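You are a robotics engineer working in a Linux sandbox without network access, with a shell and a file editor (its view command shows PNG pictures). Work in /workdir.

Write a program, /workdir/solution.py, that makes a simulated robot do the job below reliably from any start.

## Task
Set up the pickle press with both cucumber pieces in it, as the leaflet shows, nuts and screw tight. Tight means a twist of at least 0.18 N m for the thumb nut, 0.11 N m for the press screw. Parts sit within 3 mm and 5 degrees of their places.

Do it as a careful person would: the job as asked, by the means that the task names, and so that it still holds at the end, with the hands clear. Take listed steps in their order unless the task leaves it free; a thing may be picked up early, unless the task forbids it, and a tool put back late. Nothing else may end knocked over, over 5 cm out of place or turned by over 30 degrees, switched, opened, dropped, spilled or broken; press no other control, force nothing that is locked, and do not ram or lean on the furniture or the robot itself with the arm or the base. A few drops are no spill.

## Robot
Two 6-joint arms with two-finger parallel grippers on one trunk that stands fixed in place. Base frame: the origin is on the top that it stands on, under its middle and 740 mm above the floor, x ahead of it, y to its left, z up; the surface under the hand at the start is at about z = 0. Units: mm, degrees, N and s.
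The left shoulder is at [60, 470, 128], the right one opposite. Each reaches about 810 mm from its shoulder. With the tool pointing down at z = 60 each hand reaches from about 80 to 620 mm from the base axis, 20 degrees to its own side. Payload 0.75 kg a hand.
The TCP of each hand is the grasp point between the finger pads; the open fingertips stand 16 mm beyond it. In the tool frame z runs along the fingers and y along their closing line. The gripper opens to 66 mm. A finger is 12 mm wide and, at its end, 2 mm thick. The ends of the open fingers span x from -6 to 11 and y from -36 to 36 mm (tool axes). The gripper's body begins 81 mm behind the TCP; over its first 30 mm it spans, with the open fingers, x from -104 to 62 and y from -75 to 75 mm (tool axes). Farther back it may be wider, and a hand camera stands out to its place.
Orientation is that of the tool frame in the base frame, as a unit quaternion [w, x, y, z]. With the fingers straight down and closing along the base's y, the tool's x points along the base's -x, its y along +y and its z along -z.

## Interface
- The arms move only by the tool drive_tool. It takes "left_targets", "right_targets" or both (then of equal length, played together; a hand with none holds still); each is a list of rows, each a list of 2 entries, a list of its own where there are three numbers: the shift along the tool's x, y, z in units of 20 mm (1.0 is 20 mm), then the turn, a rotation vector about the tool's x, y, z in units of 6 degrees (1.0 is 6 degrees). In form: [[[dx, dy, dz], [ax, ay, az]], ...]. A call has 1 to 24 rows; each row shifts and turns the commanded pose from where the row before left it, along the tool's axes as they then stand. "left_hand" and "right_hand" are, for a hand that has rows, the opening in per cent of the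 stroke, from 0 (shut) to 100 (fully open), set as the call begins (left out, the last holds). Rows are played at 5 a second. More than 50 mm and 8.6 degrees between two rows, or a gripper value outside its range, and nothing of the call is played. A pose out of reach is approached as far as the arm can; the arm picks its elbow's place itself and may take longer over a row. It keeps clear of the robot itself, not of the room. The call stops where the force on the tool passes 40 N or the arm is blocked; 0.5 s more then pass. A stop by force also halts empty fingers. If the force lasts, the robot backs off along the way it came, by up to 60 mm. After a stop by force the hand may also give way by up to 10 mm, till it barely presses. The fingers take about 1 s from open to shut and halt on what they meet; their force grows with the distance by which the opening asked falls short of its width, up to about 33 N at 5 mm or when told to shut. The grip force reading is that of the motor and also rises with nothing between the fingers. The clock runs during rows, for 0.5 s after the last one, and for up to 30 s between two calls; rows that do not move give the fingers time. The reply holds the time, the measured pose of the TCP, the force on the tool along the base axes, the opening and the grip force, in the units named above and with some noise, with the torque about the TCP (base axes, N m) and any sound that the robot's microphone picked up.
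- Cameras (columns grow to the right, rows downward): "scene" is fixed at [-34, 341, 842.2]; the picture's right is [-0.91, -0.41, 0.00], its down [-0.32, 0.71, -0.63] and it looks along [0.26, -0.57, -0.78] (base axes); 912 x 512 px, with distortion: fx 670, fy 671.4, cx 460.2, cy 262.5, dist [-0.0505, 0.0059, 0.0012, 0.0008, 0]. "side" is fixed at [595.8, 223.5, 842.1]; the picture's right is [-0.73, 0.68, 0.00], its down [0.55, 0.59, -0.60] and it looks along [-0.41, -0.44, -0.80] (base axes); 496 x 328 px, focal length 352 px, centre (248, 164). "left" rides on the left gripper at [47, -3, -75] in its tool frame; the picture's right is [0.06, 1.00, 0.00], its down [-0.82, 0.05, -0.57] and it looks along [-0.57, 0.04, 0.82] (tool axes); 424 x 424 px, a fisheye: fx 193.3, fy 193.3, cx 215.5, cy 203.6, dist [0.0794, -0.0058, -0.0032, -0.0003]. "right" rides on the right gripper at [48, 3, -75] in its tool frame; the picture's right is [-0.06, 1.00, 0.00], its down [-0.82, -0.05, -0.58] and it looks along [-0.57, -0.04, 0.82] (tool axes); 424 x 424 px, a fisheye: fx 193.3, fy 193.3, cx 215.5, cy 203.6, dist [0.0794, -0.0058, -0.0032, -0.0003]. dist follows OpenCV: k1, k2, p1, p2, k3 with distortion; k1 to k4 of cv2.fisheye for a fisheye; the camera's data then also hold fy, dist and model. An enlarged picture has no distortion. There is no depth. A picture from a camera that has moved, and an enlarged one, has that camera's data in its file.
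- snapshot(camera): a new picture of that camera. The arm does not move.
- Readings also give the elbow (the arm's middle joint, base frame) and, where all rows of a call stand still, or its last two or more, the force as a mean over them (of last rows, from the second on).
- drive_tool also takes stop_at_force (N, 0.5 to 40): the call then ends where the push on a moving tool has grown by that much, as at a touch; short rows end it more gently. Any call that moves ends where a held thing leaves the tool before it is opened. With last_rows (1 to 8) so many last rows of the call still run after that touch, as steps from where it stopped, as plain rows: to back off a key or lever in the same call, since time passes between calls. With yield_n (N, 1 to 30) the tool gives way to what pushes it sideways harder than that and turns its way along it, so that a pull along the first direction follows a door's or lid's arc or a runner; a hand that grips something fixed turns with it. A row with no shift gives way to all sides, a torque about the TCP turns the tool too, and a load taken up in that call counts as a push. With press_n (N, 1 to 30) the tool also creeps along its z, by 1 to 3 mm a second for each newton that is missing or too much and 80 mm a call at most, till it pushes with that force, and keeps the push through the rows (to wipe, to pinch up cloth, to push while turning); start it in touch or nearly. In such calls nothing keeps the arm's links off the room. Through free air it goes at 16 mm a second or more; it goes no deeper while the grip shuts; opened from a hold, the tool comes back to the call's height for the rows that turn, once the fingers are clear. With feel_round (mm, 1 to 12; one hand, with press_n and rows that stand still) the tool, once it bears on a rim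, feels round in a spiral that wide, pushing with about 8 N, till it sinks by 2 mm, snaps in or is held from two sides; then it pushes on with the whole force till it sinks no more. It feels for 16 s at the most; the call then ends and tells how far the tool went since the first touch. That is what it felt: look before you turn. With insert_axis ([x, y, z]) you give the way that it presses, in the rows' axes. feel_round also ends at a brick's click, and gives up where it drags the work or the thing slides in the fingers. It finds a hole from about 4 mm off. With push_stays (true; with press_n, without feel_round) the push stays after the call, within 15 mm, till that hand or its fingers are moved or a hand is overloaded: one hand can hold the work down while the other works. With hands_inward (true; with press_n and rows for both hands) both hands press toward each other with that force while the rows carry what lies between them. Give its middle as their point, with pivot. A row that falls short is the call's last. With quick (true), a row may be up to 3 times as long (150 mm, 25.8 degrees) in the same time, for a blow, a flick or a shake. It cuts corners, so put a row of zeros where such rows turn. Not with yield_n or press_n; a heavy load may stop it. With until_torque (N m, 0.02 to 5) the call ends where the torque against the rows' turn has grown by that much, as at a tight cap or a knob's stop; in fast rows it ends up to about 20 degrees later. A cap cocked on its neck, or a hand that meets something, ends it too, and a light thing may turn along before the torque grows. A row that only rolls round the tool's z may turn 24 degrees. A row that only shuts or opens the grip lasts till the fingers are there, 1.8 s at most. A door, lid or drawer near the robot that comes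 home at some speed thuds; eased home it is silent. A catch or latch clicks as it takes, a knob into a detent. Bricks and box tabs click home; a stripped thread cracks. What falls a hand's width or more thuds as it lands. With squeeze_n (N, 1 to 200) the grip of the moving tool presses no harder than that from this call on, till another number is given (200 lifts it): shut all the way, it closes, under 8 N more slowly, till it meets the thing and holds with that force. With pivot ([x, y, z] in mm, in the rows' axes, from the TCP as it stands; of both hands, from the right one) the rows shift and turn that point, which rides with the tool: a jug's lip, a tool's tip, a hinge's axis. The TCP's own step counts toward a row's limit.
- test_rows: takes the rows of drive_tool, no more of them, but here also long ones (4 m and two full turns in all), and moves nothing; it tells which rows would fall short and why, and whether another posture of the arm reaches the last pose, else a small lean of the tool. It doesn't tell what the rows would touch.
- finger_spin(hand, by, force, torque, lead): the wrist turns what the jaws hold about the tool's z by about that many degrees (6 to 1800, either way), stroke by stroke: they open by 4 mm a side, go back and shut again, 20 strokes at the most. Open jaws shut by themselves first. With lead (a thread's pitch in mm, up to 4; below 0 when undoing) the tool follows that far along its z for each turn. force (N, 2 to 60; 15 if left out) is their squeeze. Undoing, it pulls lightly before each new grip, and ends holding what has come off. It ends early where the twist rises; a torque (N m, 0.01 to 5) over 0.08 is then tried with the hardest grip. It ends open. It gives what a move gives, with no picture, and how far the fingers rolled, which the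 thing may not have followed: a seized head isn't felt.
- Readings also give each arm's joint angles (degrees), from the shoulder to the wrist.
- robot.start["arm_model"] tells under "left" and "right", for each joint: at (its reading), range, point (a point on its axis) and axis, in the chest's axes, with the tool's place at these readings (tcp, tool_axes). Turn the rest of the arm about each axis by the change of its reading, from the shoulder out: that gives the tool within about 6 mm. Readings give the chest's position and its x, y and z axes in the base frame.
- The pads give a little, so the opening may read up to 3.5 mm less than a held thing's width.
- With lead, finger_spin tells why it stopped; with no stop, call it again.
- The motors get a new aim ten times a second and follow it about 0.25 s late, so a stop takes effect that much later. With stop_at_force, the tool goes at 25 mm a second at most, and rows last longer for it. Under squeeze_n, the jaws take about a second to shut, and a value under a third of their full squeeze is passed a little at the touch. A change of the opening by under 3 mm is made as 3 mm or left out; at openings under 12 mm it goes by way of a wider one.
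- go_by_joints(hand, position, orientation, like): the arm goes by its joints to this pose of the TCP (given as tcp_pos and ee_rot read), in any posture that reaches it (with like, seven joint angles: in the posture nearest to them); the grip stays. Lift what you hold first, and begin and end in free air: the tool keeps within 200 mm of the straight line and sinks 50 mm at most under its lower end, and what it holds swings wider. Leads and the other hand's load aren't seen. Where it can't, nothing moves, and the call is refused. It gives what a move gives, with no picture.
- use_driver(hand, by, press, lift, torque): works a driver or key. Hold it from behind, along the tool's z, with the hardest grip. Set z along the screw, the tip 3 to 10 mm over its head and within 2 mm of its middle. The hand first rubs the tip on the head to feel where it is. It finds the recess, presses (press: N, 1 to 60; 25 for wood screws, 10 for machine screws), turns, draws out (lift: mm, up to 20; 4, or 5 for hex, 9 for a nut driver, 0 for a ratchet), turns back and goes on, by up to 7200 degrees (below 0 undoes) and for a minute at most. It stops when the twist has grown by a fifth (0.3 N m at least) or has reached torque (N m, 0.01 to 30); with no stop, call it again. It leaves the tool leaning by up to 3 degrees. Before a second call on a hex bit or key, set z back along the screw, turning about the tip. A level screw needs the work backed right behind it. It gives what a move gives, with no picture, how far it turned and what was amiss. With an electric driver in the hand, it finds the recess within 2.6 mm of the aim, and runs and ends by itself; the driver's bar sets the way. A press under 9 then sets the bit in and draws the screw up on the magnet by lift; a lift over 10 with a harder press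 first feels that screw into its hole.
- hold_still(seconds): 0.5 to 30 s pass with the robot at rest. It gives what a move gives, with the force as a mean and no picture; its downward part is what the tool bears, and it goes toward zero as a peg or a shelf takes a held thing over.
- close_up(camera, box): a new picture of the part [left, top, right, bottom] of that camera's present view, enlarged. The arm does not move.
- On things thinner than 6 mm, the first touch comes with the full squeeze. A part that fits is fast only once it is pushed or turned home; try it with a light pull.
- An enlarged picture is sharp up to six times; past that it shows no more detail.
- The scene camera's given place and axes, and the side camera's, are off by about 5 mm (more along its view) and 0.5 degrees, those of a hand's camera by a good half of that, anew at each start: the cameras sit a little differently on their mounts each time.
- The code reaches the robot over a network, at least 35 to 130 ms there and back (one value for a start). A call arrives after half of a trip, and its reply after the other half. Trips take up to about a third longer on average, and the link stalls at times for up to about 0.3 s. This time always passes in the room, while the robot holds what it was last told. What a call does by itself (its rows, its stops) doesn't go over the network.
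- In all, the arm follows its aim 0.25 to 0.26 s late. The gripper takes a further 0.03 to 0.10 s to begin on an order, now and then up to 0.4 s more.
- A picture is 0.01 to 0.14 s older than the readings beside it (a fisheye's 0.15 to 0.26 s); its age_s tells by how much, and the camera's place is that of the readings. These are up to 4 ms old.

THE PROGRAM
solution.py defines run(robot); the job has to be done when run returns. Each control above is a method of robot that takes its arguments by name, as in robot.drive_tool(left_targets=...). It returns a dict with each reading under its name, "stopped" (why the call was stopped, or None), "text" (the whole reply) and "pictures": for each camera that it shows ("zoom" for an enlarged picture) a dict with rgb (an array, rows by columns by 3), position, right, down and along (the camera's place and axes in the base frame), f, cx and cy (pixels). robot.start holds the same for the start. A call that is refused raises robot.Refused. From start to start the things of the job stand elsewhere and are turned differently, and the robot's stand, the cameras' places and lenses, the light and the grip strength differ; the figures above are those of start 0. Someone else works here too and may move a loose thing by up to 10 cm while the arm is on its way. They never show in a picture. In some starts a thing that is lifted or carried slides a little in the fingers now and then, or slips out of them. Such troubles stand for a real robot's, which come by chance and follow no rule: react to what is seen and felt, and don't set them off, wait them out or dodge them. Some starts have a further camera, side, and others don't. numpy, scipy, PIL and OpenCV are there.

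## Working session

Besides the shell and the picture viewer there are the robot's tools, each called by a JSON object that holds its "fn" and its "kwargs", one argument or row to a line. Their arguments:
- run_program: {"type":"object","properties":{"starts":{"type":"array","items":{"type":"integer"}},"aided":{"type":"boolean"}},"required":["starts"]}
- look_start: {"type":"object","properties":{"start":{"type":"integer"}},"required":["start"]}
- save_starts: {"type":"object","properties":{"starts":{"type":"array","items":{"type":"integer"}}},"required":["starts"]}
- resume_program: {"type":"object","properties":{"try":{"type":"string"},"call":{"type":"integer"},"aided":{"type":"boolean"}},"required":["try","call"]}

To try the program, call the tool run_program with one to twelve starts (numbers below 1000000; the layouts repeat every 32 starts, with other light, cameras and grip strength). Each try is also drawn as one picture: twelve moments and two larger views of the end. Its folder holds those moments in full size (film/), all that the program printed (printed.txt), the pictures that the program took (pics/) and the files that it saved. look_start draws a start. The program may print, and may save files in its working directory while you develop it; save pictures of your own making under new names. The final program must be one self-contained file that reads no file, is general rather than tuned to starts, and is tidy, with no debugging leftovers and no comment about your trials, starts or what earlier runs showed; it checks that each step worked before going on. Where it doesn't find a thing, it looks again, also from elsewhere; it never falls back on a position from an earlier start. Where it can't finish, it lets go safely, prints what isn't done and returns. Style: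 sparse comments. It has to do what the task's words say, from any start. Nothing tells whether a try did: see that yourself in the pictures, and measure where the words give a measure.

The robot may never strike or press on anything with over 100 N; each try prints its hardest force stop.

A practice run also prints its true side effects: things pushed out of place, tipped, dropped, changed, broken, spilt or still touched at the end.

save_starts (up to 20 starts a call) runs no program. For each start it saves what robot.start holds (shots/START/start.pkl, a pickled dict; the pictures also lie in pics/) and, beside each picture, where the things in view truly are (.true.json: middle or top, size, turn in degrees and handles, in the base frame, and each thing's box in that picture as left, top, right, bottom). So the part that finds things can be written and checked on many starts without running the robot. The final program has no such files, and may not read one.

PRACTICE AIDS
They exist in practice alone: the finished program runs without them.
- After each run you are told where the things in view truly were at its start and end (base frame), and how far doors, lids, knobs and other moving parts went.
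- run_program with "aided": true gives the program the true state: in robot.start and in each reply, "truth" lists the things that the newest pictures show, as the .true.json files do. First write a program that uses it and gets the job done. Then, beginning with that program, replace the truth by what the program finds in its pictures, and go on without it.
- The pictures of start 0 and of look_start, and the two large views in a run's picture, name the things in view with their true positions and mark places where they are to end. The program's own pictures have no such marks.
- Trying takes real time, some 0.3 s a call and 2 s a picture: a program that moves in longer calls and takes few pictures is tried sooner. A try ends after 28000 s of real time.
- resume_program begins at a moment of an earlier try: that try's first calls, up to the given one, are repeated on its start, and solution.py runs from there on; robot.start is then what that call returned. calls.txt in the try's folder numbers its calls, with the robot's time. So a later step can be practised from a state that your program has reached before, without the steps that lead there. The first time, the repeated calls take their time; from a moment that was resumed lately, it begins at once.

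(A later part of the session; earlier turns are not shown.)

View /workdir/start0/pics/000_scene.png

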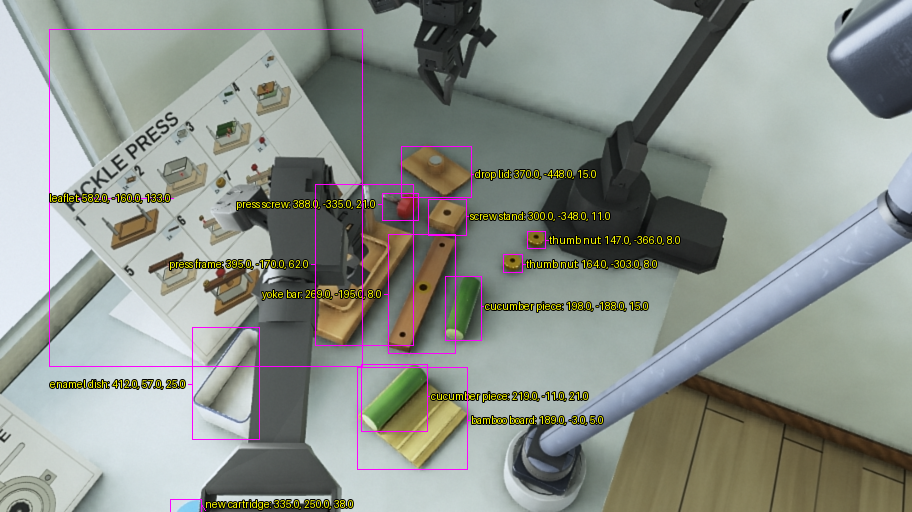

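```bash
cd /workdir && wc -l src/*.py && cat src/80_handle.py
```

```text
  267 src/10_geom.py
  208 src/20_parts.py
  149 src/30_fit.py
  128 src/40_find.py
  306 src/50_arm.py
  120 src/60_survey.py
  176 src/70_plan.py
  316 src/80_handle.py
  104 src/85_thread.py
  112 src/90_steps.py
 1886 total


# ---------------------------------------------------------------- picking and placing

IN_HAND = vec(1.5, 0.8, 0.8, 1.0, 1.5, 1.5)
SLID = vec(6, 1.0, 6, 4, 12, 4)
FOLLOW = vec(6, 6, 1.5, 0.3, 0.3, 3)
SEATED, ASKEW = vec(3, 3, 0.5, 0.3, 0.3, 3), vec(6, 6, 6, 5, 5, 6)
TRIALS = ((0, 0), (0, 0), (1, 1), (-1, -1), (1, -1), (-1, 1))


class Handler(Survey):
    """Takes parts from where they lie to where they belong."""

    def __init__(self, robot):
        super().__init__(robot)
        self.placed, self.guide = [], None

    def other(self, arm):
        return self.arms[self.arms[0] is arm]

    def use(self, arm):
        self.park(self.other(arm))

    def refit(self, views, thing, guesses=None, axes=np.eye(3)):
        """Fits the thing anew from guesses (pose, spread, reach); a later one has to do clearly better to count."""
        best, others = None, self.room.without(thing)
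        for T, sigma, reach in guesses or [(thing.T, thing.sigma, 8)]:
            trial = Thing(thing.kind, T, sigma)
            trial.axes = axes
            fit(views, [trial], np.geomspace(reach, 1.1, 2 + int(np.log2(reach))), others)
            if trial.support > 0.45 and trial.seen > (1.15 * best.seen if best else 11):
                best = trial
                if best.support > 0.85 and best.seen > 25:
                    break
        if best:
            thing.T, thing.support, thing.seen = best.T, best.support, best.seen
        return bool(best)

    def spot(self, thing, views, area):
        """Looks for a loose part in these views."""
        others = self.room.without(thing)
        for found in find(thing.kind, views, others, area, fallen=True)[:1]:
            if found.support > 0.5:
                thing.T, thing.sigma = found.T, found.sigma
                return True
        return False

    def search(self, thing, arm):
        """Looks for a part that has gone: near its last place first, then all over the table."""
        for yaw in (0, 70, -70):
            T = arm.vantage(thing.p * (1, 1, 0), 240, yaw)
            if T is not None:
                arm.travel(T, OPEN, still=4)
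                if self.spot(thing, [arm.look()], around(thing.p, 200)):
                    return
        for lookouts, seeker in itertools.product((LOOKOUTS, MORE_LOOKOUTS), (arm, self.other(arm))):
            self.use(seeker)
            if self.spot(thing, self.look_round(seeker, lookouts), TABLE):
                return
        raise Failed(f"the {thing.kind} was not found")

    def refresh(self, view, but):
        """Follows the loose things in a view that may have been moved."""
        for thing in self.room.without(self.room.frame, *self.placed, *but):
            if view.shows(view.project(apply(thing.T, thing.skin()))).mean() > 0.7 and apart(view.T, thing.T) < 260:
                trial = Thing(thing.kind, thing.T, thing.sigma)
                fit([view], [trial], (4, 2), self.room.without(thing))
                if trial.support < 0.35:
                    self.spot(thing, [view], around(thing.p, 140))

    def close_look(self, arm, thing):
        wide = arm.look()
        return [wide, arm.magnify(wide, apply(thing.T, thing.skin()))]

    def approach(self, arm, thing, G):
        """Looks at a part from just short of the hand's pose on it, and returns that pose."""
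        self.use(arm)
        planned = thing.T
        arm.travel(arm.within_reach(thing.T @ G @ shift(z=-HOVER)), OPEN, still=4)
        views = self.close_look(arm, thing)
        if not self.refit(views, thing):
            if not self.spot(thing, views[:1], around(thing.p, 150)):
                self.search(thing, arm)
            raise Retry
        self.refresh(views[0], [thing])
        if thing.kind == "nut":
            thing.T = right_way(views[1], thing)
        if apart(planned, thing.T) > 6 or angle(planned[:3, 2], thing.T[:3, 2]) > 45:
            raise Retry
        return thing.T @ G

    def drag(self, thing):
        """Where no grip has room, the fingertips bear on the part and draw it into the open."""
        arm, G, way = dragging(self.arms, self.room, thing)
        T = self.approach(arm, thing, G)
        arm.go(shift(z=12) @ T, opening=20)
        arm.go(shift(z=-12) @ T, way @ shift(z=-12) @ T, pace=8, learn=False)
        arm.lift(HOVER, learn=False)
        thing.T = way @ thing.T

    def pick(self, arm, thing, grip):
        T = self.approach(arm, thing, grip.G)
        if awkwardness(arm, T, grip.opening, [thing]) == np.inf:
            raise Retry
        above = arm.within_reach(T @ shift(z=-min(HOVER, apply(thing.T, thing.skin())[:, 2].max() - T[2, 3] + 22)))
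        arm.go(above, opening=grip.opening)
        arm.settle(above, vec(1.5, 1.5, 6, 2, 2, 2), 3)
        free = arm.go(T, pace=15) and norm(between(arm.T, T)[:3]) < 9
        if not (free and (arm.settle(T, vec(1.4, 1.4, 2, 2, 2, 2), 2) or arm.sink(T))):
            arm.failures.append(T)
            arm.go(arm.within_reach(T @ shift(z=-HOVER)), learn=False)
            raise Retry
        arm.fingers(0, squeeze_n=200)
        if not self.holds(arm, grip):
            arm.failures.append(T)
            self.let_go(arm, grip)
            raise Retry
        inside = inv(arm.T) @ thing.T
        inside[1, 3] -= apply(inside, grip.G[:3, 3])[1]
        arm.held, arm.grip, arm.grasp = thing, grip, inv(inside)
        if thing in self.placed:
            self.placed.remove(thing)

    @staticmethod
    def holds(arm, grip):
        return grip.width - 8 < arm.width < grip.width + 5

    def let_go(self, arm, grip, room=12.0):
        """Opens the fingers and draws them off the part."""
        arm.held = None
        arm.fingers(max(grip.width, arm.width) + room)
        arm.go(arm.within_reach(arm.T @ shift(z=-HOVER)), pace=25, learn=False)

    def lose(self, arm, grip):
        thing = arm.held
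        arm.held = None
        arm.fingers(OPEN)
        self.search(thing, arm)
        raise Retry

    def measure_grasp(self, arm, views, firm=True):
        """Takes from the views how the part sits in the fingers, where it may have slid or pivoted."""
        thing = arm.held
        pivoted = [(arm.T @ shift(z=4) @ turn(y=by) @ shift(z=-4) @ inv(arm.grasp), SLID, 10) for by in (0, -12, 12, -24, 24)]
        seen = self.refit(views, thing, [(thing.T, IN_HAND, 3)] * firm + pivoted, arm.T[:3, :3])
        arm.grasp = inv(thing.T) @ arm.T
        return seen

    def inspect(self, arm, grip):
        """Makes sure of the part in the fingers; returns the wide and the enlarged view."""
        if not self.holds(arm, grip):
            self.lose(arm, grip)
        views = self.close_look(arm, arm.held)
        tipped = arm.held.kind == "nut" and not grip.final
        if not tipped and not self.measure_grasp(arm, views) and grip.width < 8:
            self.lose(arm, grip)
        return views

    def witness(self, arm, own):
        """A hand cannot see a held part lean toward its camera, so the other hand looks from the side."""
        other = self.other(arm)
        self.room.hands = [Thing("hand", arm.T, solids=HULL)]
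        T = other.vantage(self.guide.p + (0, 0, 35), 130, slant=45, offset=-25)
        if T is not None:
            other.travel(T, OPEN, still=4)
            self.side_look(other, arm, own)
            self.park(other)
            arm.read(other.reply)
        self.room.hands = []

    def side_look(self, other, arm, own):
        thing, guide = arm.held, self.guide
        arm.read(other.reply)
        own.q = arm.q
        own.place()
        wide = other.look()
        close = other.magnify(wide, np.vstack([apply(thing.T, thing.skin()), guide.p]))
        for view in (wide, close):
            view.mask |= view.hand_mask(arm.T, arm.width)
        seen = Thing(guide.kind, guide.T, FOLLOW)
        fit([wide, close], [seen], (10, 6, 3, 1.5, 1.1), self.room.without(guide))
        if seen.support > 0.45:
            close.lay_onto(guide, seen.T)
            self.measure_grasp(arm, [own, close], firm=False)

    def carry(self, arm, grip, goal, height, aside=0.0):
        """Takes the held part to this height over a goal, aside so as not to hide it, and looks at it there."""
        arm.lift(12, pace=15, learn=False, still=1)
        if self.holds(arm, grip):
            arm.travel(arm.leaning(shift(z=height) @ goal @ arm.grasp @ shift(-aside)), still=4)
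        return self.inspect(arm, grip)

    def lower(self, arm, goal, entry, tolerance):
        """Lets the part down to its goal, lined up where it enters, this much higher; gives the height that is left."""
        T, thing = goal @ arm.grasp, arm.held
        tip = apply(inv(arm.grasp), (0, 0, SCREW_TIP * (thing.kind == "screw")))
        over = shift(z=max(entry + 5, thing.p[2] - goal[2, 3])) @ T
        arm.go(*[over] * bool(apart(over, arm.T) > 5), shift(z=entry + 5) @ T, pace=15)
        arm.settle(shift(z=entry + 4) @ T, tolerance, tip=tip)
        if arm.sink(shift(z=max(entry - 6, -1.5)) @ T, tip, 3) and entry > 8:
            if entry > 12:
                arm.go(shift(z=-1) @ T, pace=6, learn=False)
            arm.sink(shift(z=-1) @ T, tip, 3)
        return thing.p[2] - goal[2, 3]

    def move_frame(self, change):
        for thing in [self.room.frame] + self.placed:
            thing.T = change @ thing.T

    def follow(self, views, mark, guess, support, seen=0):
        """Refits a part of the press; where it fits well, all that is built goes along."""
        before = mark.T
        sure = self.refit(views, mark, [(guess, FOLLOW, 6)]) and mark.support > support and mark.seen > seen
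        change, mark.T = mark.T @ inv(before), before
        if sure:
            self.move_frame(change)
        return sure

    def follow_frame(self, views):
        """Takes the frame, and a guide on it, as this hand sees them; tells whether the frame is where it was."""
        sure = self.follow(views, self.room.frame, self.room.frame.T, 0.68, 20)
        if self.guide:
            self.follow(views, self.guide, self.guide.T, 0.45)
        return sure

    def find_frame(self, arm):
        """Looks for the frame from above, with a free hand."""
        frame, arm = self.room.frame, self.other(arm) if arm.held else arm
        self.use(arm)
        for yaw, sway in ((0, 0), (65, 16), (-65, -16), (-20, 20), (20, -20)):
            T = arm.vantage(frame.p, 280, yaw, sway)
            if T is not None:
                arm.travel(T, OPEN, still=4)
                view = arm.look()
                if self.follow([view], frame, scan(view, frame, self.room.without(frame), 120, 4, range(-48, 49, 4)), 0.68, 90):
                    return
        raise Failed("the press frame was not found again")

    def hover(self, arm, grip, place, height, aside):
        """Holds the part over its place on the frame, and measures both."""
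        frame, thing = self.room.frame, arm.held
        for again in (False, True):
            wide, close = self.carry(arm, grip, frame.T @ place, height, aside)
            if self.follow_frame([wide] + ([arm.magnify(wide, apply(frame.T @ place, thing.skin()))] if aside else [])) or again:
                break
            self.find_frame(arm)
            self.use(arm)
        if thing.kind == "screw":
            self.witness(arm, close)

    def build_in(self, arm, grip, place, height, entry, tolerance, near=3.0, aside=0.0):
        """Takes the held part down to its place on the frame, lifting it to look anew where it catches."""
        thing, planned = arm.held, self.room.frame.T @ place @ grip.G
        for ahead, across in TRIALS:
            self.hover(arm, grip, place, height, aside)
            goal = self.room.frame.T @ place
            changed = (np.abs(between(planned, goal @ arm.grasp)) > (12, 12, 12, 5, 5, 8)).any()
            if changed and awkwardness(arm, goal @ arm.grasp, arm.width, self.room.all(thing.kind)) == np.inf:
                break
            offset = apply(turn(z=heading(-arm.T[:3, 0])), (ahead, across, 0))
            left = self.lower(arm, pose(offset) @ goal, entry, tolerance)
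            if not self.holds(arm, grip):
                self.lose(arm, grip)
            if left < near:
                return
        self.put_down(arm, grip)
        raise Retry

    def check(self, arm, thing, place, sigma=SEATED):
        """Looks at a part that has been set down, and tells how far off its place on the frame it lies."""
        arm.go(arm.within_reach(shift(z=20) @ arm.T), opening=OPEN, still=4)
        views = self.close_look(arm, thing)
        if not self.follow_frame(views[:1]):
            self.find_frame(arm)
        goal = self.room.frame.T @ place
        if not self.refit(views, thing, [(goal, sigma, 8), (thing.T, ASKEW, 12)]):
            self.search(thing, arm)
        return between(goal, thing.T)

    def set_aside(self, arm, grip, goal):
        thing = arm.held
        self.refresh(self.carry(arm, grip, goal, 25)[0], [thing])
        self.lower(arm, goal, 2, ROUGH)
        self.let_go(arm, grip)
        thing.T = goal

    def put_down(self, arm, grip):
        """Sets the held part on a free spot of the table."""
        thing, spots = arm.held, []
        for cost, spot in free_spots(self.room, thing):
            cost += awkwardness(arm, spot @ arm.grasp, grip.opening, [thing])
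            spots += [(cost, spot)] * int(cost < np.inf)
            if len(spots) > 30:
                break
        if not spots:
            raise Failed(f"there is no room to put the {thing.kind} down")
        self.set_aside(arm, grip, min(spots, key=lambda s: s[0])[1])

    def bring(self, thing, goals, put):
        """Moves the thing until put, which sets it down and checks it, is content."""
        for _ in range(16):
            try:
                move = plan(self.arms, self.room, thing, goals())
                if move.cost == np.inf:
                    self.drag(thing)
                    continue
                self.pick(move.arm, thing, move.grip)
                if not move.final:
                    self.set_aside(move.arm, move.grip, move.goal)
                elif put(move.arm, move.grip, inv(self.room.frame.T) @ move.goal):
                    self.placed.append(thing)
                    return
            except Retry:
                continue
        raise Failed(f"the {thing.kind} could not be put in its place")
```

```bash
cd /workdir && cat src/90_steps.py src/85_thread.py
```

```text
# ---------------------------------------------------------------- the leaflet's steps

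class Job(Turner):
    def one(self, kind):
        return self.room.all(kind)[0]

    def seat_dish(self):
        dish = self.one("dish")

        def put(arm, grip, place):
            self.build_in(arm, grip, place, 25, SEAT_TOP - SEAT_Z, FAIR * (0.9, 0.9, 1, 1, 1, 0.6), 8)
            self.let_go(arm, grip, 18)
            off = self.check(arm, dish, place)
            return norm(off[:2]) < 2.8 and off[2] < 3 and norm(off[3:]) < 2.5

        self.bring(dish, lambda: halves(self.room.frame.T @ shift(z=SEAT_Z)), put)

    def load_cucumbers(self):
        dish = self.one("dish")
        for cucumber in self.room.all("cucumber"):
            def goals():
                first = [apply(inv(dish.T), t.p)[1] for t in self.placed if t.kind == "cucumber"]
                sides = [-np.copysign(1, first[0])] if first else [-1, 1]
                return [dish.T @ shift(0, 17 * s, DISH_FLOOR + CUCUMBER_R + 4) @ turn(x=s * roll) @ turn(z=flip) @ turn(y=90)
                        for s in sides for roll in (10, 24, 38) for flip in (0, 180)]

            def put(arm, grip, place):
                self.build_in(arm, grip, place, 62, 46, FAIR * 1.6, 14)
                self.let_go(arm, grip, 5)
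                self.check(arm, cucumber, place, vec(8, 8, 3, 4, 4, 8))
                x, y, z = apply(inv(dish.T), cucumber.p)
                return abs(x) < 20 and abs(y) < 30 and z < DISH_FLOOR + CUCUMBER_R + 5

            self.bring(cucumber, goals, put)

    def lay_lid(self):
        dish, lid = self.one("dish"), self.one("lid")

        def put(arm, grip, place):
            self.build_in(arm, grip, place, 35, 17, FAIR, 6)
            self.let_go(arm, grip)
            off = self.check(arm, lid, place)
            return norm(off[:2]) < 3 and off[2] < 4 and norm(off[3:]) < 5

        self.bring(lid, lambda: halves(dish.T @ shift(z=DISH_FLOOR + 2 * CUCUMBER_R)), put)

    def fit_yoke(self):
        yoke = self.one("yoke")

        def put(arm, grip, place):
            self.build_in(arm, grip, place, 55, STUD_TOP - SHOULDER_Z, FINE * (1.2, 1.2, 1, 0.7, 0.7, 0.17), 12)
            self.let_go(arm, grip)
            off = self.check(arm, yoke, place)
            return norm(off[:2]) < 3 and off[2] < 3 and norm(off[3:]) < 3

        self.bring(yoke, lambda: halves(self.room.frame.T @ shift(z=SHOULDER_Z)), put)

    def tighten_nuts(self):
        frame = self.room.frame
        for nut in self.room.all("nut"):
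            def goals():
                first = [apply(inv(frame.T), t.p)[0] for t in self.placed if t.kind == "nut"]
                sides = [-np.copysign(1, first[0])] if first else [-1, 1]
                return [frame.T @ flat(POST_X * s, 0, NUT_START, yaw) for s in sides for yaw in range(0, 360, 45)]

            def put(arm, grip, place):
                self.build_in(arm, grip, place, 30, STUD_TOP - NUT_START, FINE * 1.2, 4.5, 20)
                return self.fasten(arm, grip, nut, place)

            self.bring(nut, goals, put)

    def tighten_screw(self):
        screw, yoke = self.one("screw"), self.one("yoke")
        self.guide = yoke

        def put(arm, grip, place):
            self.build_in(arm, grip, place, 20, 4.5, FINE * (1.2, 1.2, 1, 2, 2, 2), 2.5)
            return self.fasten(arm, grip, screw, place)

        self.bring(screw, lambda: [yoke.T @ flat(0, 0, SCREW_START - SHOULDER_Z, yaw) for yaw in range(0, 360, 15)], put)

    def abandon(self):
        """Puts down what a hand still holds and takes the hands away."""
        for arm in self.arms:
            try:
                if arm.held:
                    self.put_down(arm, arm.grip)
                arm.held = None
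                arm.fingers(OPEN)
                arm.go(arm.within_reach(arm.T @ shift(z=-30)), learn=False)
                self.park(arm)
            except (Failed, Retry, self.robot.Refused) as error:
                print(f"The {arm.name} hand could not be taken away: {error}.")


def run(robot):
    job = Job(robot)
    steps = [("find the parts", job.survey), ("seat the dish", job.seat_dish), ("lay in the cucumbers", job.load_cucumbers),
             ("lay on the lid", job.lay_lid), ("fit the yoke", job.fit_yoke), ("tighten the nuts", job.tighten_nuts),
             ("tighten the press screw", job.tighten_screw)]
    for done, (_, step) in enumerate(steps):
        try:
            step()
        except (Failed, robot.Refused) as error:
            print(f"Stopped: {error}. Not done: {', '.join(name for name, _ in steps[done:])}.")
            job.abandon()
            return
    for arm in job.arms:
        job.park(arm)
    print("The pickle press is set up.")


# ---------------------------------------------------------------- turning threads

SWEEP, ROLL_STIFFNESS, TIGHT = 162.0, 0.19, 0.32
PAD = vec(1.5, 0, 11)  # off the tool's axis, toward the pads' middle, or they squeeze a round part out
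ON_THREAD = vec(3, 3, 1.5, 0.3, 0.3, 0.1)

# The pads' height when the part is home and its growth with the part's, the fingers' opening,
# the part's width over its flats, its pitch, its height when home, and how the arm bears down to keep the frame put.
Thread = namedtuple("Thread", "level rise opening width pitch home press")
THREADS = {"nut": Thread(NUT_END + 10.5, 0.6, 44, 25.9, 1.25, NUT_END, 0.7),
           "screw": Thread(SCREW_END, 0.9, 58, 39.4, 4.0, SCREW_END, 1.8)}


class Turner(Handler):
    """Runs a nut or screw down its thread, stroke by stroke."""

    def height(self, thing):
        """How far the part has still to go down."""
        return thing.p[2] - self.room.frame.p[2] - THREADS[thing.kind].home

    def axle(self, arm, thing, roll):
        """The hand's pose on the part, as upright as the arm can reach."""
        thread = THREADS[thing.kind]
        middle = vec(*thing.p[:2], self.room.frame.p[2] + thread.level + thread.rise * self.height(thing))
        for lean in range(0, 16, 2):
            T = flat(*middle, heading(middle - arm.shoulder)) @ turn(y=-lean) @ DOWN @ shift(z=-PAD[2])
            if arm.reaches(shift(z=4) @ T, 2):
                break
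        return T @ turn(z=roll - arm.rig.solve(T)[5]) @ shift(-PAD[0])

    @staticmethod
    def seated(arm, thing):
        return -0.9 < arm.width - THREADS[thing.kind].width < 6

    def sight(self, arm, thing):
        """Finds the part on its thread; where it has moved, the frame has gone with it."""
        view, before = arm.look(), flat(*thing.p, 0)
        scanned = scan(view, Thing(thing.kind, before), (), 18, 1.5)
        seen = self.refit([view], thing, [(before, ON_THREAD, 4), (scanned, ON_THREAD, 3)])
        self.move_frame(shift(*(thing.p - before[:3, 3])[:2]))
        return seen

    def regrip(self, arm, thing, roll, squeeze):
        """Opens, rolls the hand back, looks where the part is and takes it again."""
        opening, loose = THREADS[thing.kind].opening, vec(4, 4, 3.5, 4, 4, 9)
        if not arm.aim_known or (np.abs(arm.miss(self.axle(arm, thing, arm.q[5]), PAD)[0]) > loose).any():
            arm.fingers(opening)
            arm.regain_aim()
            arm.settle(self.axle(arm, thing, arm.q[5]), loose, 3, PAD)
        arm.drive(arm.resting_rows() + [STILL] + arm.rolling_rows(roll - arm.aim[5]) + [STILL], opening)
        if not self.sight(arm, thing):
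            return False
        arm.settle(self.axle(arm, thing, arm.q[5]), vec(1.5, 1.5, 2.5, 2, 2, 9), 4, PAD)
        arm.drive(arm.resting_rows() + [STILL] * 3, 0, squeeze_n=squeeze)
        return arm.drive(arm.resting_rows(THREADS[thing.kind].press) + [STILL]) and self.seated(arm, thing)

    def stroke(self, arm, thing):
        """One sweep of the wrist, slower near the end of the thread; tells whether it met resistance."""
        begin, pitch = arm.q[5], THREADS[thing.kind].pitch
        free = arm.drive(arm.rolling_rows(SWEEP - arm.aim[5], 14 if self.height(thing) < pitch + 1 else 23.5), until_torque=0.12)
        thing.T = shift(z=pitch * (begin - arm.q[5]) / 360) @ thing.T
        return not free and self.seated(arm, thing)

    def tighten(self, arm, thing):
        """Turns on by small steps until the wrist feels the twist; tells whether it did."""
        felt, slack = 0.0, arm.aim[5] - arm.q[5]
        while arm.aim[5] < 60 and arm.drive(arm.rolling_rows((1.5 * TIGHT - felt) / ROLL_STIFFNESS)) and self.seated(arm, thing):
            felt = max(0, arm.twist + ROLL_STIFFNESS * (arm.aim[5] - arm.q[5] - slack)) / 2
            if felt > TIGHT:
                return True
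        return False

    def straddle(self, arm, thing):
        """Brings the open fingers down beside a part that sits on its thread."""
        self.use(arm)
        arm.travel(arm.within_reach(self.axle(arm, thing, -SWEEP) @ shift(z=-HOVER)), OPEN, still=4)
        return self.sight(arm, thing) and arm.go(self.axle(arm, thing, -SWEEP), pace=15)

    def screw_down(self, arm, thing):
        """Turns the part until it is tight; tells whether it came to that."""
        for count in range(12 * self.straddle(arm, thing)):
            if not any(self.regrip(arm, thing, -SWEEP, 12) for _ in range(2)):
                break
            if self.stroke(arm, thing) or count > 8:
                if any(self.regrip(arm, thing, 0, 200) for _ in range(2)) and self.tighten(arm, thing):
                    return True
        return False

    def fasten(self, arm, grip, thing, place):
        """Lets go of a part at the start of its thread and runs it home; tells whether it stayed on the thread."""
        tight = False
        for tries in itertools.count():
            self.let_go(arm, grip, 18)
            place = shift(z=thing.p[2] - (self.room.frame.T @ place)[2, 3]) @ place
            if norm(self.check(arm, thing, place, ON_THREAD)[:2]) > 6 or self.height(thing) < -6:
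                return False
            if tight and self.height(thing) < 4:
                return True
            if tries == 6:
                raise Failed(f"the {thing.kind} does not get tight")
            arm = min(self.arms, key=lambda a: norm(a.shoulder - thing.p))
            tight = self.screw_down(arm, thing)
```

```bash
cd /workdir && cat src/10_geom.py src/20_parts.py
```

```text
"""Assembles the pickle press: dish, cucumbers, lid, yoke, thumb nuts, press screw.

Poses are 4 x 4 matrices in the base frame; lengths are in mm, angles in degrees.
"""
import itertools
from collections import namedtuple
from functools import lru_cache

import cv2
import numpy as np
from scipy.spatial.transform import Rotation

norm = np.linalg.norm


class Failed(Exception):
    """A step cannot be carried on."""


class Retry(Exception):
    """The part is not where it was thought to be; its step begins again."""


# ---------------------------------------------------------------- geometry

def vec(*v):
    return np.array(v, float)


def unit(v):
    return v / (norm(v, axis=-1, keepdims=True) + 1e-12)


def pose(p=(0, 0, 0), R=None):
    T = np.eye(4)
    T[:3, 3] = p
    if R is not None:
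        T[:3, :3] = R
    return T


def shift(x=0, y=0, z=0):
    return pose((x, y, z))


def turn(x=0, y=0, z=0):
    return pose(R=cv2.Rodrigues(np.radians(vec(x, y, z)))[0])


def inv(T):
    return pose(-T[:3, :3].T @ T[:3, 3], T[:3, :3].T)


def apply(T, P):
    return np.asarray(P, float) @ T[:3, :3].T + T[:3, 3]


def rotvec(R):
    return np.degrees(Rotation.from_matrix(R[:3, :3]).as_rotvec())


def nudge(T, twist):
    """T moved by twist[:3] and turned about its own origin by twist[3:], both in base axes."""
    return pose(T[:3, 3] + twist[:3], (turn(*twist[3:]) @ T)[:3, :3])


def between(A, B):
    """The twist that nudges A onto B."""
    return np.r_[B[:3, 3] - A[:3, 3], rotvec(B[:3, :3] @ A[:3, :3].T)]


def blend(A, B, share):
    return nudge(A, between(A, B) * share)


def angle(a, b):
    return np.degrees(np.arctan2(norm(np.cross(a, b)), np.dot(a, b)))


def heading(v):
    return np.degrees(np.arctan2(v[1], v[0]))


def tilt(T):
    return angle(T[:3, 2], (0, 0, 1))


def flat(x, y, z, yaw):
    return shift(x, y, z) @ turn(z=yaw)


def apart(A, B):
    return norm(A[:2, 3] - B[:2, 3])


def halves(T):
    return [T, T @ turn(z=180)]


def nearest(poses, T):
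    return min(poses, key=lambda P: norm(between(P, T)))


def around(p, reach):
    return p[0] - reach, p[0] + reach, p[1] - reach, p[1] + reach


DOWN = turn(y=180)

# ---------------------------------------------------------------- arm kinematics

UPPER, CRANK, FORE, HAND = 300.0, 60.0, 300.0, 199.7
Q_LOW = vec(-170, -100, 25, -120, 10, -168)
Q_HIGH = vec(170, 67, 172, 120, 122, 168)


def chain(shoulder, q):
    """Tool pose, and the axis of each joint with a point on it."""
    A = pose(shoulder) @ turn(z=q[0])
    E = A @ turn(y=q[1]) @ shift(CRANK, 0, UPPER) @ turn(y=q[2])
    W = E @ shift(z=FORE) @ turn(z=q[3]) @ turn(y=q[4])
    T = W @ turn(z=q[5]) @ shift(z=HAND)
    axes = np.array([A[:3, 2], A[:3, 1], A[:3, 1], E[:3, 2], W[:3, 1], W[:3, 2]])
    points = np.array([shoulder, shoulder, E[:3, 3], W[:3, 3], W[:3, 3], W[:3, 3]])
    return T, axes, points


def twists(shoulder, q):
    """The tool's twist for a degree of each joint."""
    T, axes, points = chain(shoulder, q)
    return np.hstack([np.radians(np.cross(axes, T[:3, 3] - points)), axes]).T


def joints(shoulder, T):
    """Joint angles for a tool pose, elbow up; out of reach the elbow comes out straight."""
    w = T[:3, 3] - HAND * T[:3, 2] - shoulder
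    r, upper, crank = norm(w[:2]), np.hypot(UPPER, CRANK), np.arctan2(CRANK, UPPER)
    bend = np.arccos(np.clip((w @ w - upper ** 2 - FORE ** 2) / (2 * upper * FORE), -1, 1))
    lean = np.arctan2(r, w[2]) - np.arctan2(FORE * np.sin(bend), upper + FORE * np.cos(bend))
    q = np.degrees([np.arctan2(w[1], w[0]), lean - crank, bend + crank])
    M = (turn(z=q[0]) @ turn(y=q[1] + q[2]))[:3, :3].T @ T[:3, :3]
    wrist = np.arctan2(M[1, 2], M[0, 2]), np.arccos(np.clip(M[2, 2], -1, 1)), np.arctan2(M[2, 1], -M[2, 0])
    return np.r_[q, np.degrees(wrist)]


class Rig:
    """How an arm and its camera truly lie: joint offsets (6), sag (2) and camera mount (6)."""

    SIGMA = vec(1.5, 1.0, 1.5, 4.0, 2.5, 3.0, 0.8, 0.8, 3.0, 3.0, 3.0, 0.5, 0.5, 0.5)

    def __init__(self, shoulder, mount):
        self.shoulder, self.mount = shoulder, mount
        self.x, self.mean, self.sigma = np.zeros(14), np.zeros(14), self.SIGMA.copy()

    def levers(self, q):
        _, _, points = chain(self.shoulder, q)
        return norm(points[3, :2] - points[1, :2]) / 400 - 1, norm(points[3, :2] - points[2, :2]) / 300 - 1

    def offsets(self, q):
        d = self.x[:6].copy()
        d[1:3] += self.x[6:8] * self.levers(q)
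        return d

    def tool(self, q):
        return chain(self.shoulder, q + self.offsets(q))[0]

    def solve(self, T):
        q = joints(self.shoulder, T)
        return q - self.offsets(q)

    def eye(self):
        """The camera in the tool frame; its mount error turns about the TCP."""
        return pose(self.x[8:11]) @ turn(*self.x[11:]) @ self.mount

    def jacobian(self, q):
        """The camera's twist for each of the 14 figures."""
        T, axes, points = chain(self.shoulder, q + self.offsets(q))
        c, R = (T @ self.eye())[:3, 3], T[:3, :3].T
        J = np.hstack([np.radians(np.cross(axes, c - points)), axes])
        sag = J[1:3] * vec(*self.levers(q))[:, None]
        return np.vstack([J, sag, np.hstack([R, 0 * R]), np.hstack([np.radians(np.cross(R, c - T[:3, 3])), R])]).T


# ---------------------------------------------------------------- cameras

def camera_pose(picture):
    u, _, vt = np.linalg.svd(np.stack([picture["right"], picture["down"], picture["along"]], 1))
    return pose(picture["position"], u @ vt)


def sample(image, uv):
    grid = uv.reshape(len(uv), -1, 2).astype(np.float32)
    out = cv2.remap(image, grid[..., 0], grid[..., 1], cv2.INTER_LINEAR, borderMode=cv2.BORDER_REPLICATE)
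    return out.reshape(uv.shape[:-1] + image.shape[2:])


class View:
    """One picture and where it was taken from."""

    def __init__(self, picture, rig=None, q=None, width=0.0, gain=None):
        self.f = vec(picture["f"], picture.get("fy", picture["f"]))
        self.c = vec(picture["cx"], picture["cy"]) - 0.5
        self.model, self.k = picture.get("model"), picture.get("dist")
        self.rig, self.q, self.width, self.read = rig, q, width, camera_pose(picture)
        self.slack, self.colours = np.zeros(6), None
        rgb = np.asarray(picture["rgb"], np.float32)
        self.gain = self._white(rgb) if gain is None else gain
        self.rgb = rgb * self.gain
        self.size = vec(rgb.shape[1], rgb.shape[0])
        self.place()
        self.mask = self.hand_mask(self.tool, width)

    @staticmethod
    def _white(rgb):
        px = rgb[::3, ::3].reshape(-1, 3)
        top = px.max(1)
        grey = px[(top > 70) & (top < 235) & (np.ptp(px, axis=1) < 0.22 * top)]
        if len(grey) < 200:
            return np.ones(3, np.float32)
        return np.median(grey.mean(1, keepdims=True) / grey, axis=0).astype(np.float32)

    def place(self):
        self.T = nudge(self.rig.tool(self.q) @ self.rig.eye() if self.rig else self.read, self.slack)
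        self.origin = self.T[:3, 3]
        self.tool = self.T @ inv(self.rig.eye()) if self.rig else None

    def project(self, P):
        x, y, z = np.moveaxis((np.asarray(P, float) - self.origin) @ self.T[:3, :3], -1, 0)
        k = self.k
        if self.model == "fisheye":
            r = np.hypot(x, y) + 1e-9
            t = np.arctan2(r, z)
            s = np.minimum(t * t, 2.0)
            g = t * (1 + s * (k[0] + s * (k[1] + s * (k[2] + s * k[3])))) / r
            u, v = x * g, y * g
        else:
            z = np.maximum(z, 1e-3)
            u, v = x / z, y / z
            if k is not None:
                s = np.minimum(u * u + v * v, 2.0)
                g = 1 + s * (k[0] + s * (k[1] + s * k[4]))
                u, v = (u * g + 2 * k[2] * u * v + k[3] * (s + 2 * u * u),
                        v * g + 2 * k[3] * u * v + k[2] * (s + 2 * v * v))
        return np.stack([u, v], -1) * self.f + self.c

    def inside(self, uv, margin=2):
        ok = ((uv > margin) & (uv < self.size - 1 - margin)).all(-1)
        if self.model == "fisheye":
            ok &= norm(uv - self.c, axis=-1) < 1.19 * self.f[0] - margin
        return ok

    def lay_onto(self, thing, seen):
        """Moves the camera so that what it shows at the pose seen comes to lie on the thing."""
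        self.slack = between(self.T, thing.T @ inv(seen) @ self.T)
        self.place()

    def hand_mask(self, tool, width):
        """True where a hand's fingers or their rail fill the picture."""
        mask = np.zeros(self.rgb.shape[:2], np.uint8)
        for piece in gripper_pieces(width):
            uv = np.clip(self.project(apply(tool, piece)), -2e4, 2e4)
            cv2.fillConvexPoly(mask, cv2.convexHull(np.round(uv).astype(np.int32)), 1)
        size = 2 * int(max(3, self.f[0] / 100)) + 1
        return cv2.dilate(mask, np.ones((size, size), np.uint8))

    def shows(self, uv):
        return self.inside(uv) & (sample(self.mask, uv) == 0)


# ---------------------------------------------------------------- the parts

BASE_TOP, SEAT_Z, SEAT_TOP, SHOULDER_Z, STUD_TOP, POST_X = 20.0, 22.0, 28.0, 92.0, 124.0, 90.0
DISH_L, DISH_W, DISH_H, DISH_WALL, DISH_FLOOR = 130.0, 85.0, 50.0, 3.0, 4.0
CUCUMBER_R, LID_H, YOKE_H, NUT_H, HUB_H, STAND_H = 15.0, 30.0, 16.0, 16.0, 4.0, 22.0
KNOB_HALF, LOBES, SCREW_TIP = 9.0, 1.4, -51.0
NUT_START, NUT_END, SCREW_START, SCREW_END = 115.0, 108.0, 154.0, 137.0

# Solids are upright prisms: length, width, corner radius, bottom, top, x of the middle, wall.
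SOLIDS = {
    "frame": [(224, 130, 2, 0, BASE_TOP, 0, 0), (147, 102, 12, BASE_TOP, SEAT_TOP, 0, 6)]
    + [(16, 16, 8, BASE_TOP, SHOULDER_Z, x, 0) for x in (-POST_X, POST_X)]
    + [(8, 8, 4, SHOULDER_Z, STUD_TOP, x, 0) for x in (-POST_X, POST_X)],
    "dish": [(DISH_L, DISH_W, 10, 0, DISH_H, 0, DISH_WALL), (DISH_L, DISH_W, 10, 0, DISH_FLOOR, 0, 0)],
    "cucumber": [(30, 30, 15, -50, 50, 0, 0)],
    "lid": [(118, 73, 8, 0, 8, 0, 0), (28, 28, 14, 8, LID_H, 0, 0)],
    "yoke": [(216, 34, 1, 0, YOKE_H, 0, 0)],
    "nut": [(28, 28, 14, HUB_H, NUT_H, 0, 0), (17, 17, 8.5, 0, HUB_H, 0, 0)],
    "screw": [(42, 42, 21, -KNOB_HALF, KNOB_HALF, 0, 0), (12, 12, 6, SCREW_TIP, -KNOB_HALF, 0, 0)],
    "stand": [(48, 48, 1, 0, STAND_H, 0, 0)],
    "board": [(100, 112, 1, 0, 9, 0, 0)],
    "cartridge": [(54, 54, 27, 0, 75, 0, 0)],
}


def prism_distance(P, solid):
    length, width, r, bottom, top, x, wall = solid
    a, b = np.abs(P[..., 0] - x) - length / 2 + r, np.abs(P[..., 1]) - width / 2 + r
    side = np.hypot(np.maximum(a, 0), np.maximum(b, 0)) + np.minimum(np.maximum(a, b), 0) - r
    if wall:
        side = np.abs(side + wall / 2) - wall / 2
    up = np.maximum(bottom - P[..., 2], P[..., 2] - top)
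    return np.hypot(np.maximum(side, 0), np.maximum(up, 0)) + np.minimum(np.maximum(side, up), 0)


@lru_cache(maxsize=None)
def rim_points(length, width, r, step=4.0):
    """Points round a rounded rectangle, with their outward normals."""
    points, normals = [], []
    for k in range(4):
        a, b = (length / 2, width / 2) if k % 2 == 0 else (width / 2, length / 2)
        n, m = int(2 * (b - r) / step), (int(np.clip(r / 2, 4, 7)) if r > 2.5 else 0)
        arc = (np.arange(m) + 0.5) * np.pi / 2 / max(m, 1)
        out = np.column_stack([np.cos(arc), np.sin(arc), 0 * arc])
        side = np.column_stack([np.full(n, a), ((np.arange(n) + 0.5) / max(n, 1) * 2 - 1) * (b - r), np.zeros(n)])
        R = turn(z=90 * k)
        points.append(apply(R, np.vstack([side, vec(a - r, b - r, 0) + r * out])))
        normals.append(apply(R, np.vstack([np.tile(vec(1, 0, 0), (n, 1)), out])))
    return np.vstack(points), np.vstack(normals)


# An edge is (points, tangents, outward directions, look); the look says what changes across it.

def loop(length, width, r, z, look, x=0.0):
    P, N = rim_points(length, width, r)
    return P + (x, 0, z), np.cross((0, 0, 1), N), N, look


def ring(r, z, look, x=0.0):
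    return loop(2 * r, 2 * r, r, z, look, x)


def outline(eye, length, width, r, bottom, top, look):
    P, T, N, _ = loop(length, width, r, 0, look)
    near = ((eye - P) * N).sum(1) > 0
    if eye[2] < bottom:
        near = ~near
    P[:, 2] = np.where(near, bottom, top)
    return P, T, N, look


def end_arc(eye, r, z, outward, look):
    """The half of an end face's rim that is part of the outline."""
    P, T, N, _ = ring(r, z, look)
    keep = (unit(eye - P) * N).sum(1) * np.sign((z - eye[2]) * outward) > 0.12
    return P[keep], T[keep], unit(N[keep] + (0, 0, outward)), look


def knob_rims(eye, outward):
    """At a grazing angle the knob's end face may look pale, and then its near rim shows."""
    slope = (eye[2] * outward - 8) / norm(eye[:2])
    P, T, N, look = ring(20.2, 8.3 * outward, "band")
    near = ((unit(eye - P) * N).sum(1) > 0.12) & (-0.45 < slope < (0.25 if outward > 0 else 0.05))
    rims = [(P[near], T[near], 0 * N[near] + (0, 0, outward), look)]
    return rims if -0.45 < slope < 0.05 else rims + [end_arc(eye, 20.6, 7.6 * outward, outward, "red")]


def flanks(eye, r, bottom, top, look, x=0.0):
    d = eye[:2] - (x, 0)
    z = np.linspace(bottom, top, max(3, int((top - bottom) / 2.5)) if norm(d) > 1.3 * r else 0)
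    a = np.arctan2(d[1], d[0]) + np.arccos(min(1, r / (norm(d) + 1e-9))) * np.repeat([1, -1], len(z))
    N = np.column_stack([np.cos(a), np.sin(a), 0 * a])
    return r * N + np.column_stack([0 * a + x, 0 * a, np.tile(z, 2)]), np.tile(vec(0, 0, 1), (len(a), 1)), N, look


def edges_of(kind, eye):
    if kind == "frame":
        studs = [e for x in (-POST_X, POST_X)
                 for e in (flanks(eye, 4, SHOULDER_Z + 3, STUD_TOP - 2, "steel", x), ring(3, STUD_TOP, "steel", x))]
        return [outline(eye, 224, 130, 1, 0, BASE_TOP, "wood")] + studs
    if kind == "dish":
        return [loop(DISH_L - 2.4, DISH_W - 2.4, 8.8, DISH_H - 0.8, "bead")]
    if kind == "cucumber":
        return [flanks(eye, 14.7, -48, 48, "green")] + [
            end_arc(eye, 14.7, 49.8 * s, s, "green") for s in (-1, 1)]
    if kind == "lid":
        return [outline(eye, 117.2, 72.2, 8, 0, 8, "wood"), ring(10.5, LID_H, "disc")]
    if kind == "yoke":
        return [outline(eye, 215.6, 33.6, 1, 0, YOKE_H, "wood"), ring(6.5, YOKE_H, "hole"), ring(12, YOKE_H, "insert")] + [
            ring(4.6, YOKE_H, "hole", x) for x in (-POST_X, POST_X)]
    if kind == "nut":
        rise = unit(eye - (0, 0, NUT_H / 2))[2]
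        if abs(rise) > 0.55:
            return [ring(13.85, NUT_H if rise > 0 else HUB_H, "brass"), ring(4.37, NUT_H if rise > 0 else 0.8, "bore")]
        return [flanks(eye, 13.5, HUB_H + 1, NUT_H - 1, "brass"), flanks(eye, 8.5, 0.5, HUB_H - 1, "brass")] + [
            end_arc(eye, r, z, way, "brass") for r, z, way in ((13.7, NUT_H, 1), (13.7, HUB_H, -1), (8.5, 0, -1))]
    if kind == "screw":
        return [flanks(eye, 5.8, SCREW_TIP + 9, -12, "steel"), end_arc(eye, 3.8, SCREW_TIP + 0.7, -1, "tip"),
                flanks(eye, 21.2, -5, 5, "red")] + knob_rims(eye, -1) + knob_rims(eye, 1)
    if kind == "stand":
        return [outline(eye, 48, 48, 1, 0, STAND_H, "wood"), ring(6.2, STAND_H, "hole")]
    if kind == "cartridge":
        return [ring(27, 75, "disc")]
    return [outline(eye, 100, 112, 1, 0, 8, "brass")]


# Weights of red, green and blue that give a value which rises outward across the edge.
LOOKS = {
    "wood": (-1, 0, 1), "hole": (1, 0, 0), "bore": (0.5, 0.5, -0.7), "disc": (1, 0, -1), "insert": (0, -0.6, 1),
    "green": (1, -1, 0), "red": (-1, 1, 0), "brass": (-0.5, -0.5, 1), "dark": (0.4, 0.3, 0.3), "bead": (1, 0, -0.6),
    "band": (0, 1, 0),
}

RESTING = vec(30, 30, 0.3, 0.15, 0.15, 20)


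class Thing:
    def __init__(self, kind, T, sigma=RESTING, solids=None):
        self.kind, self.T, self.sigma, self.solids = kind, T, sigma, solids or SOLIDS[kind]
        self.axes = np.eye(3)  # of sigma, which says how far a fit may move the thing
        self.score, self.support, self.seen = 0.0, 0.0, 0

    @property
    def p(self):
        return self.T[:3, 3]

    def distance(self, P):
        Q = apply(inv(self.T), P)
        return np.min([prism_distance(Q, s) for s in self.solids], axis=0)

    def edges(self, origin):
        return edges_of(self.kind, apply(inv(self.T), origin))

    def skin(self):
        """Points on the surface, in the thing's own frame."""
        return np.vstack([rim_points(length, width, r, 14)[0][::1 + (2 * r == width)] + (x, 0, z)
                          for length, width, r, bottom, top, x, _ in self.solids
                          for z in np.linspace(bottom, top, 2 + int((top - bottom) / 25))])


# The finger's cross-section along the tool's z: z, x from, x to, y from, y to (y from the pad).
FINGER = np.array([(16, -1, 9.5, 0, 2), (-35, -22, 19, 6, 21), (-48, -27, 29, 8, 25), (-60, -31, 27, 9, 25),
                   (-72, -22, 23, 10, 25)], float)


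def finger_points(width, side, low=-72.0, high=16.0, step=6.0):
    z = np.linspace(low, high, int((high - low) / step) + 1)
    x0, x1, y0, y1 = (np.interp(z, FINGER[::-1, 0], FINGER[::-1, k]) for k in (1, 2, 3, 4))
    return np.vstack([np.column_stack([x0 + (x1 - x0) * a, side * (width / 2 + y), z])
                      for a in np.linspace(0, 1, 4) for y in (y0, y1)])


def gripper_pieces(width):
    rail = np.array([(x, y, z) for x, z in ((-22, -66), (22, -74)) for y in (-75, -30, 0, 30, 75)], float)
    return [finger_points(width, s, *span) for s in (-1, 1) for span in ((-35, 16), (-72, -36))] + [rail]


# The rest of the hand as balls (x, y, z, radius): rail, the two cameras, motor and wrist.
BODY = np.array([(0, y, -99, 23) for y in (-56, -28, 0, 28, 56)] + [(48, 0, -82, 17), (30, 0, -105, 20)]
                + [(x, y, z, 22) for x, z in ((-50, -116), (-84, -116), (-99, -128)) for y in (-6, 6)]
                + [(0, 0, z, 38) for z in (-130, -165, -200)], float)
HULL = [(204, 180, 10, -240, -60, -28, 0), (80, 120, 10, -60, 26, 0, 0)]


@lru_cache(maxsize=64)
def hand_balls(width):
    fingers = np.vstack([finger_points(width, s, step=9.0) for s in (-1, 1)])
    return np.vstack([np.column_stack([fingers, np.zeros(len(fingers))]), BODY])


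class Fingers(Thing):
    """The open fingers, whose outline shows where the camera sits on the hand."""

    def __init__(self, view):
        super().__init__("fingers", view.tool, vec(4, 4, 4, 1e-3, 1e-3, 1e-3), [(1, 1, 0, 0, 1, 0, 0)])
        self.width = view.width

    def edges(self, origin):
        lines = (((8.5, 0.2, 16), (0, 0.2, 16), (0, -1, 0.5)), ((-1.4, 0.45, 14), (-17, 5.3, -24), (-1, -1, 0)),
                 ((9.8, 2.5, 14), (16.6, 15.1, -20), (1, 1, 0)))
        out = []
        for side, (a, b, n) in itertools.product((-1, 1), lines):
            mirror = vec(1, side, 1)
            P = (np.linspace(a, b, 14) + (0, self.width / 2, 0)) * mirror
            out.append((P, np.tile(unit(P[1] - P[0]), (14, 1)), np.tile(unit(vec(*n)) * mirror, (14, 1)), "dark"))
        return out
```

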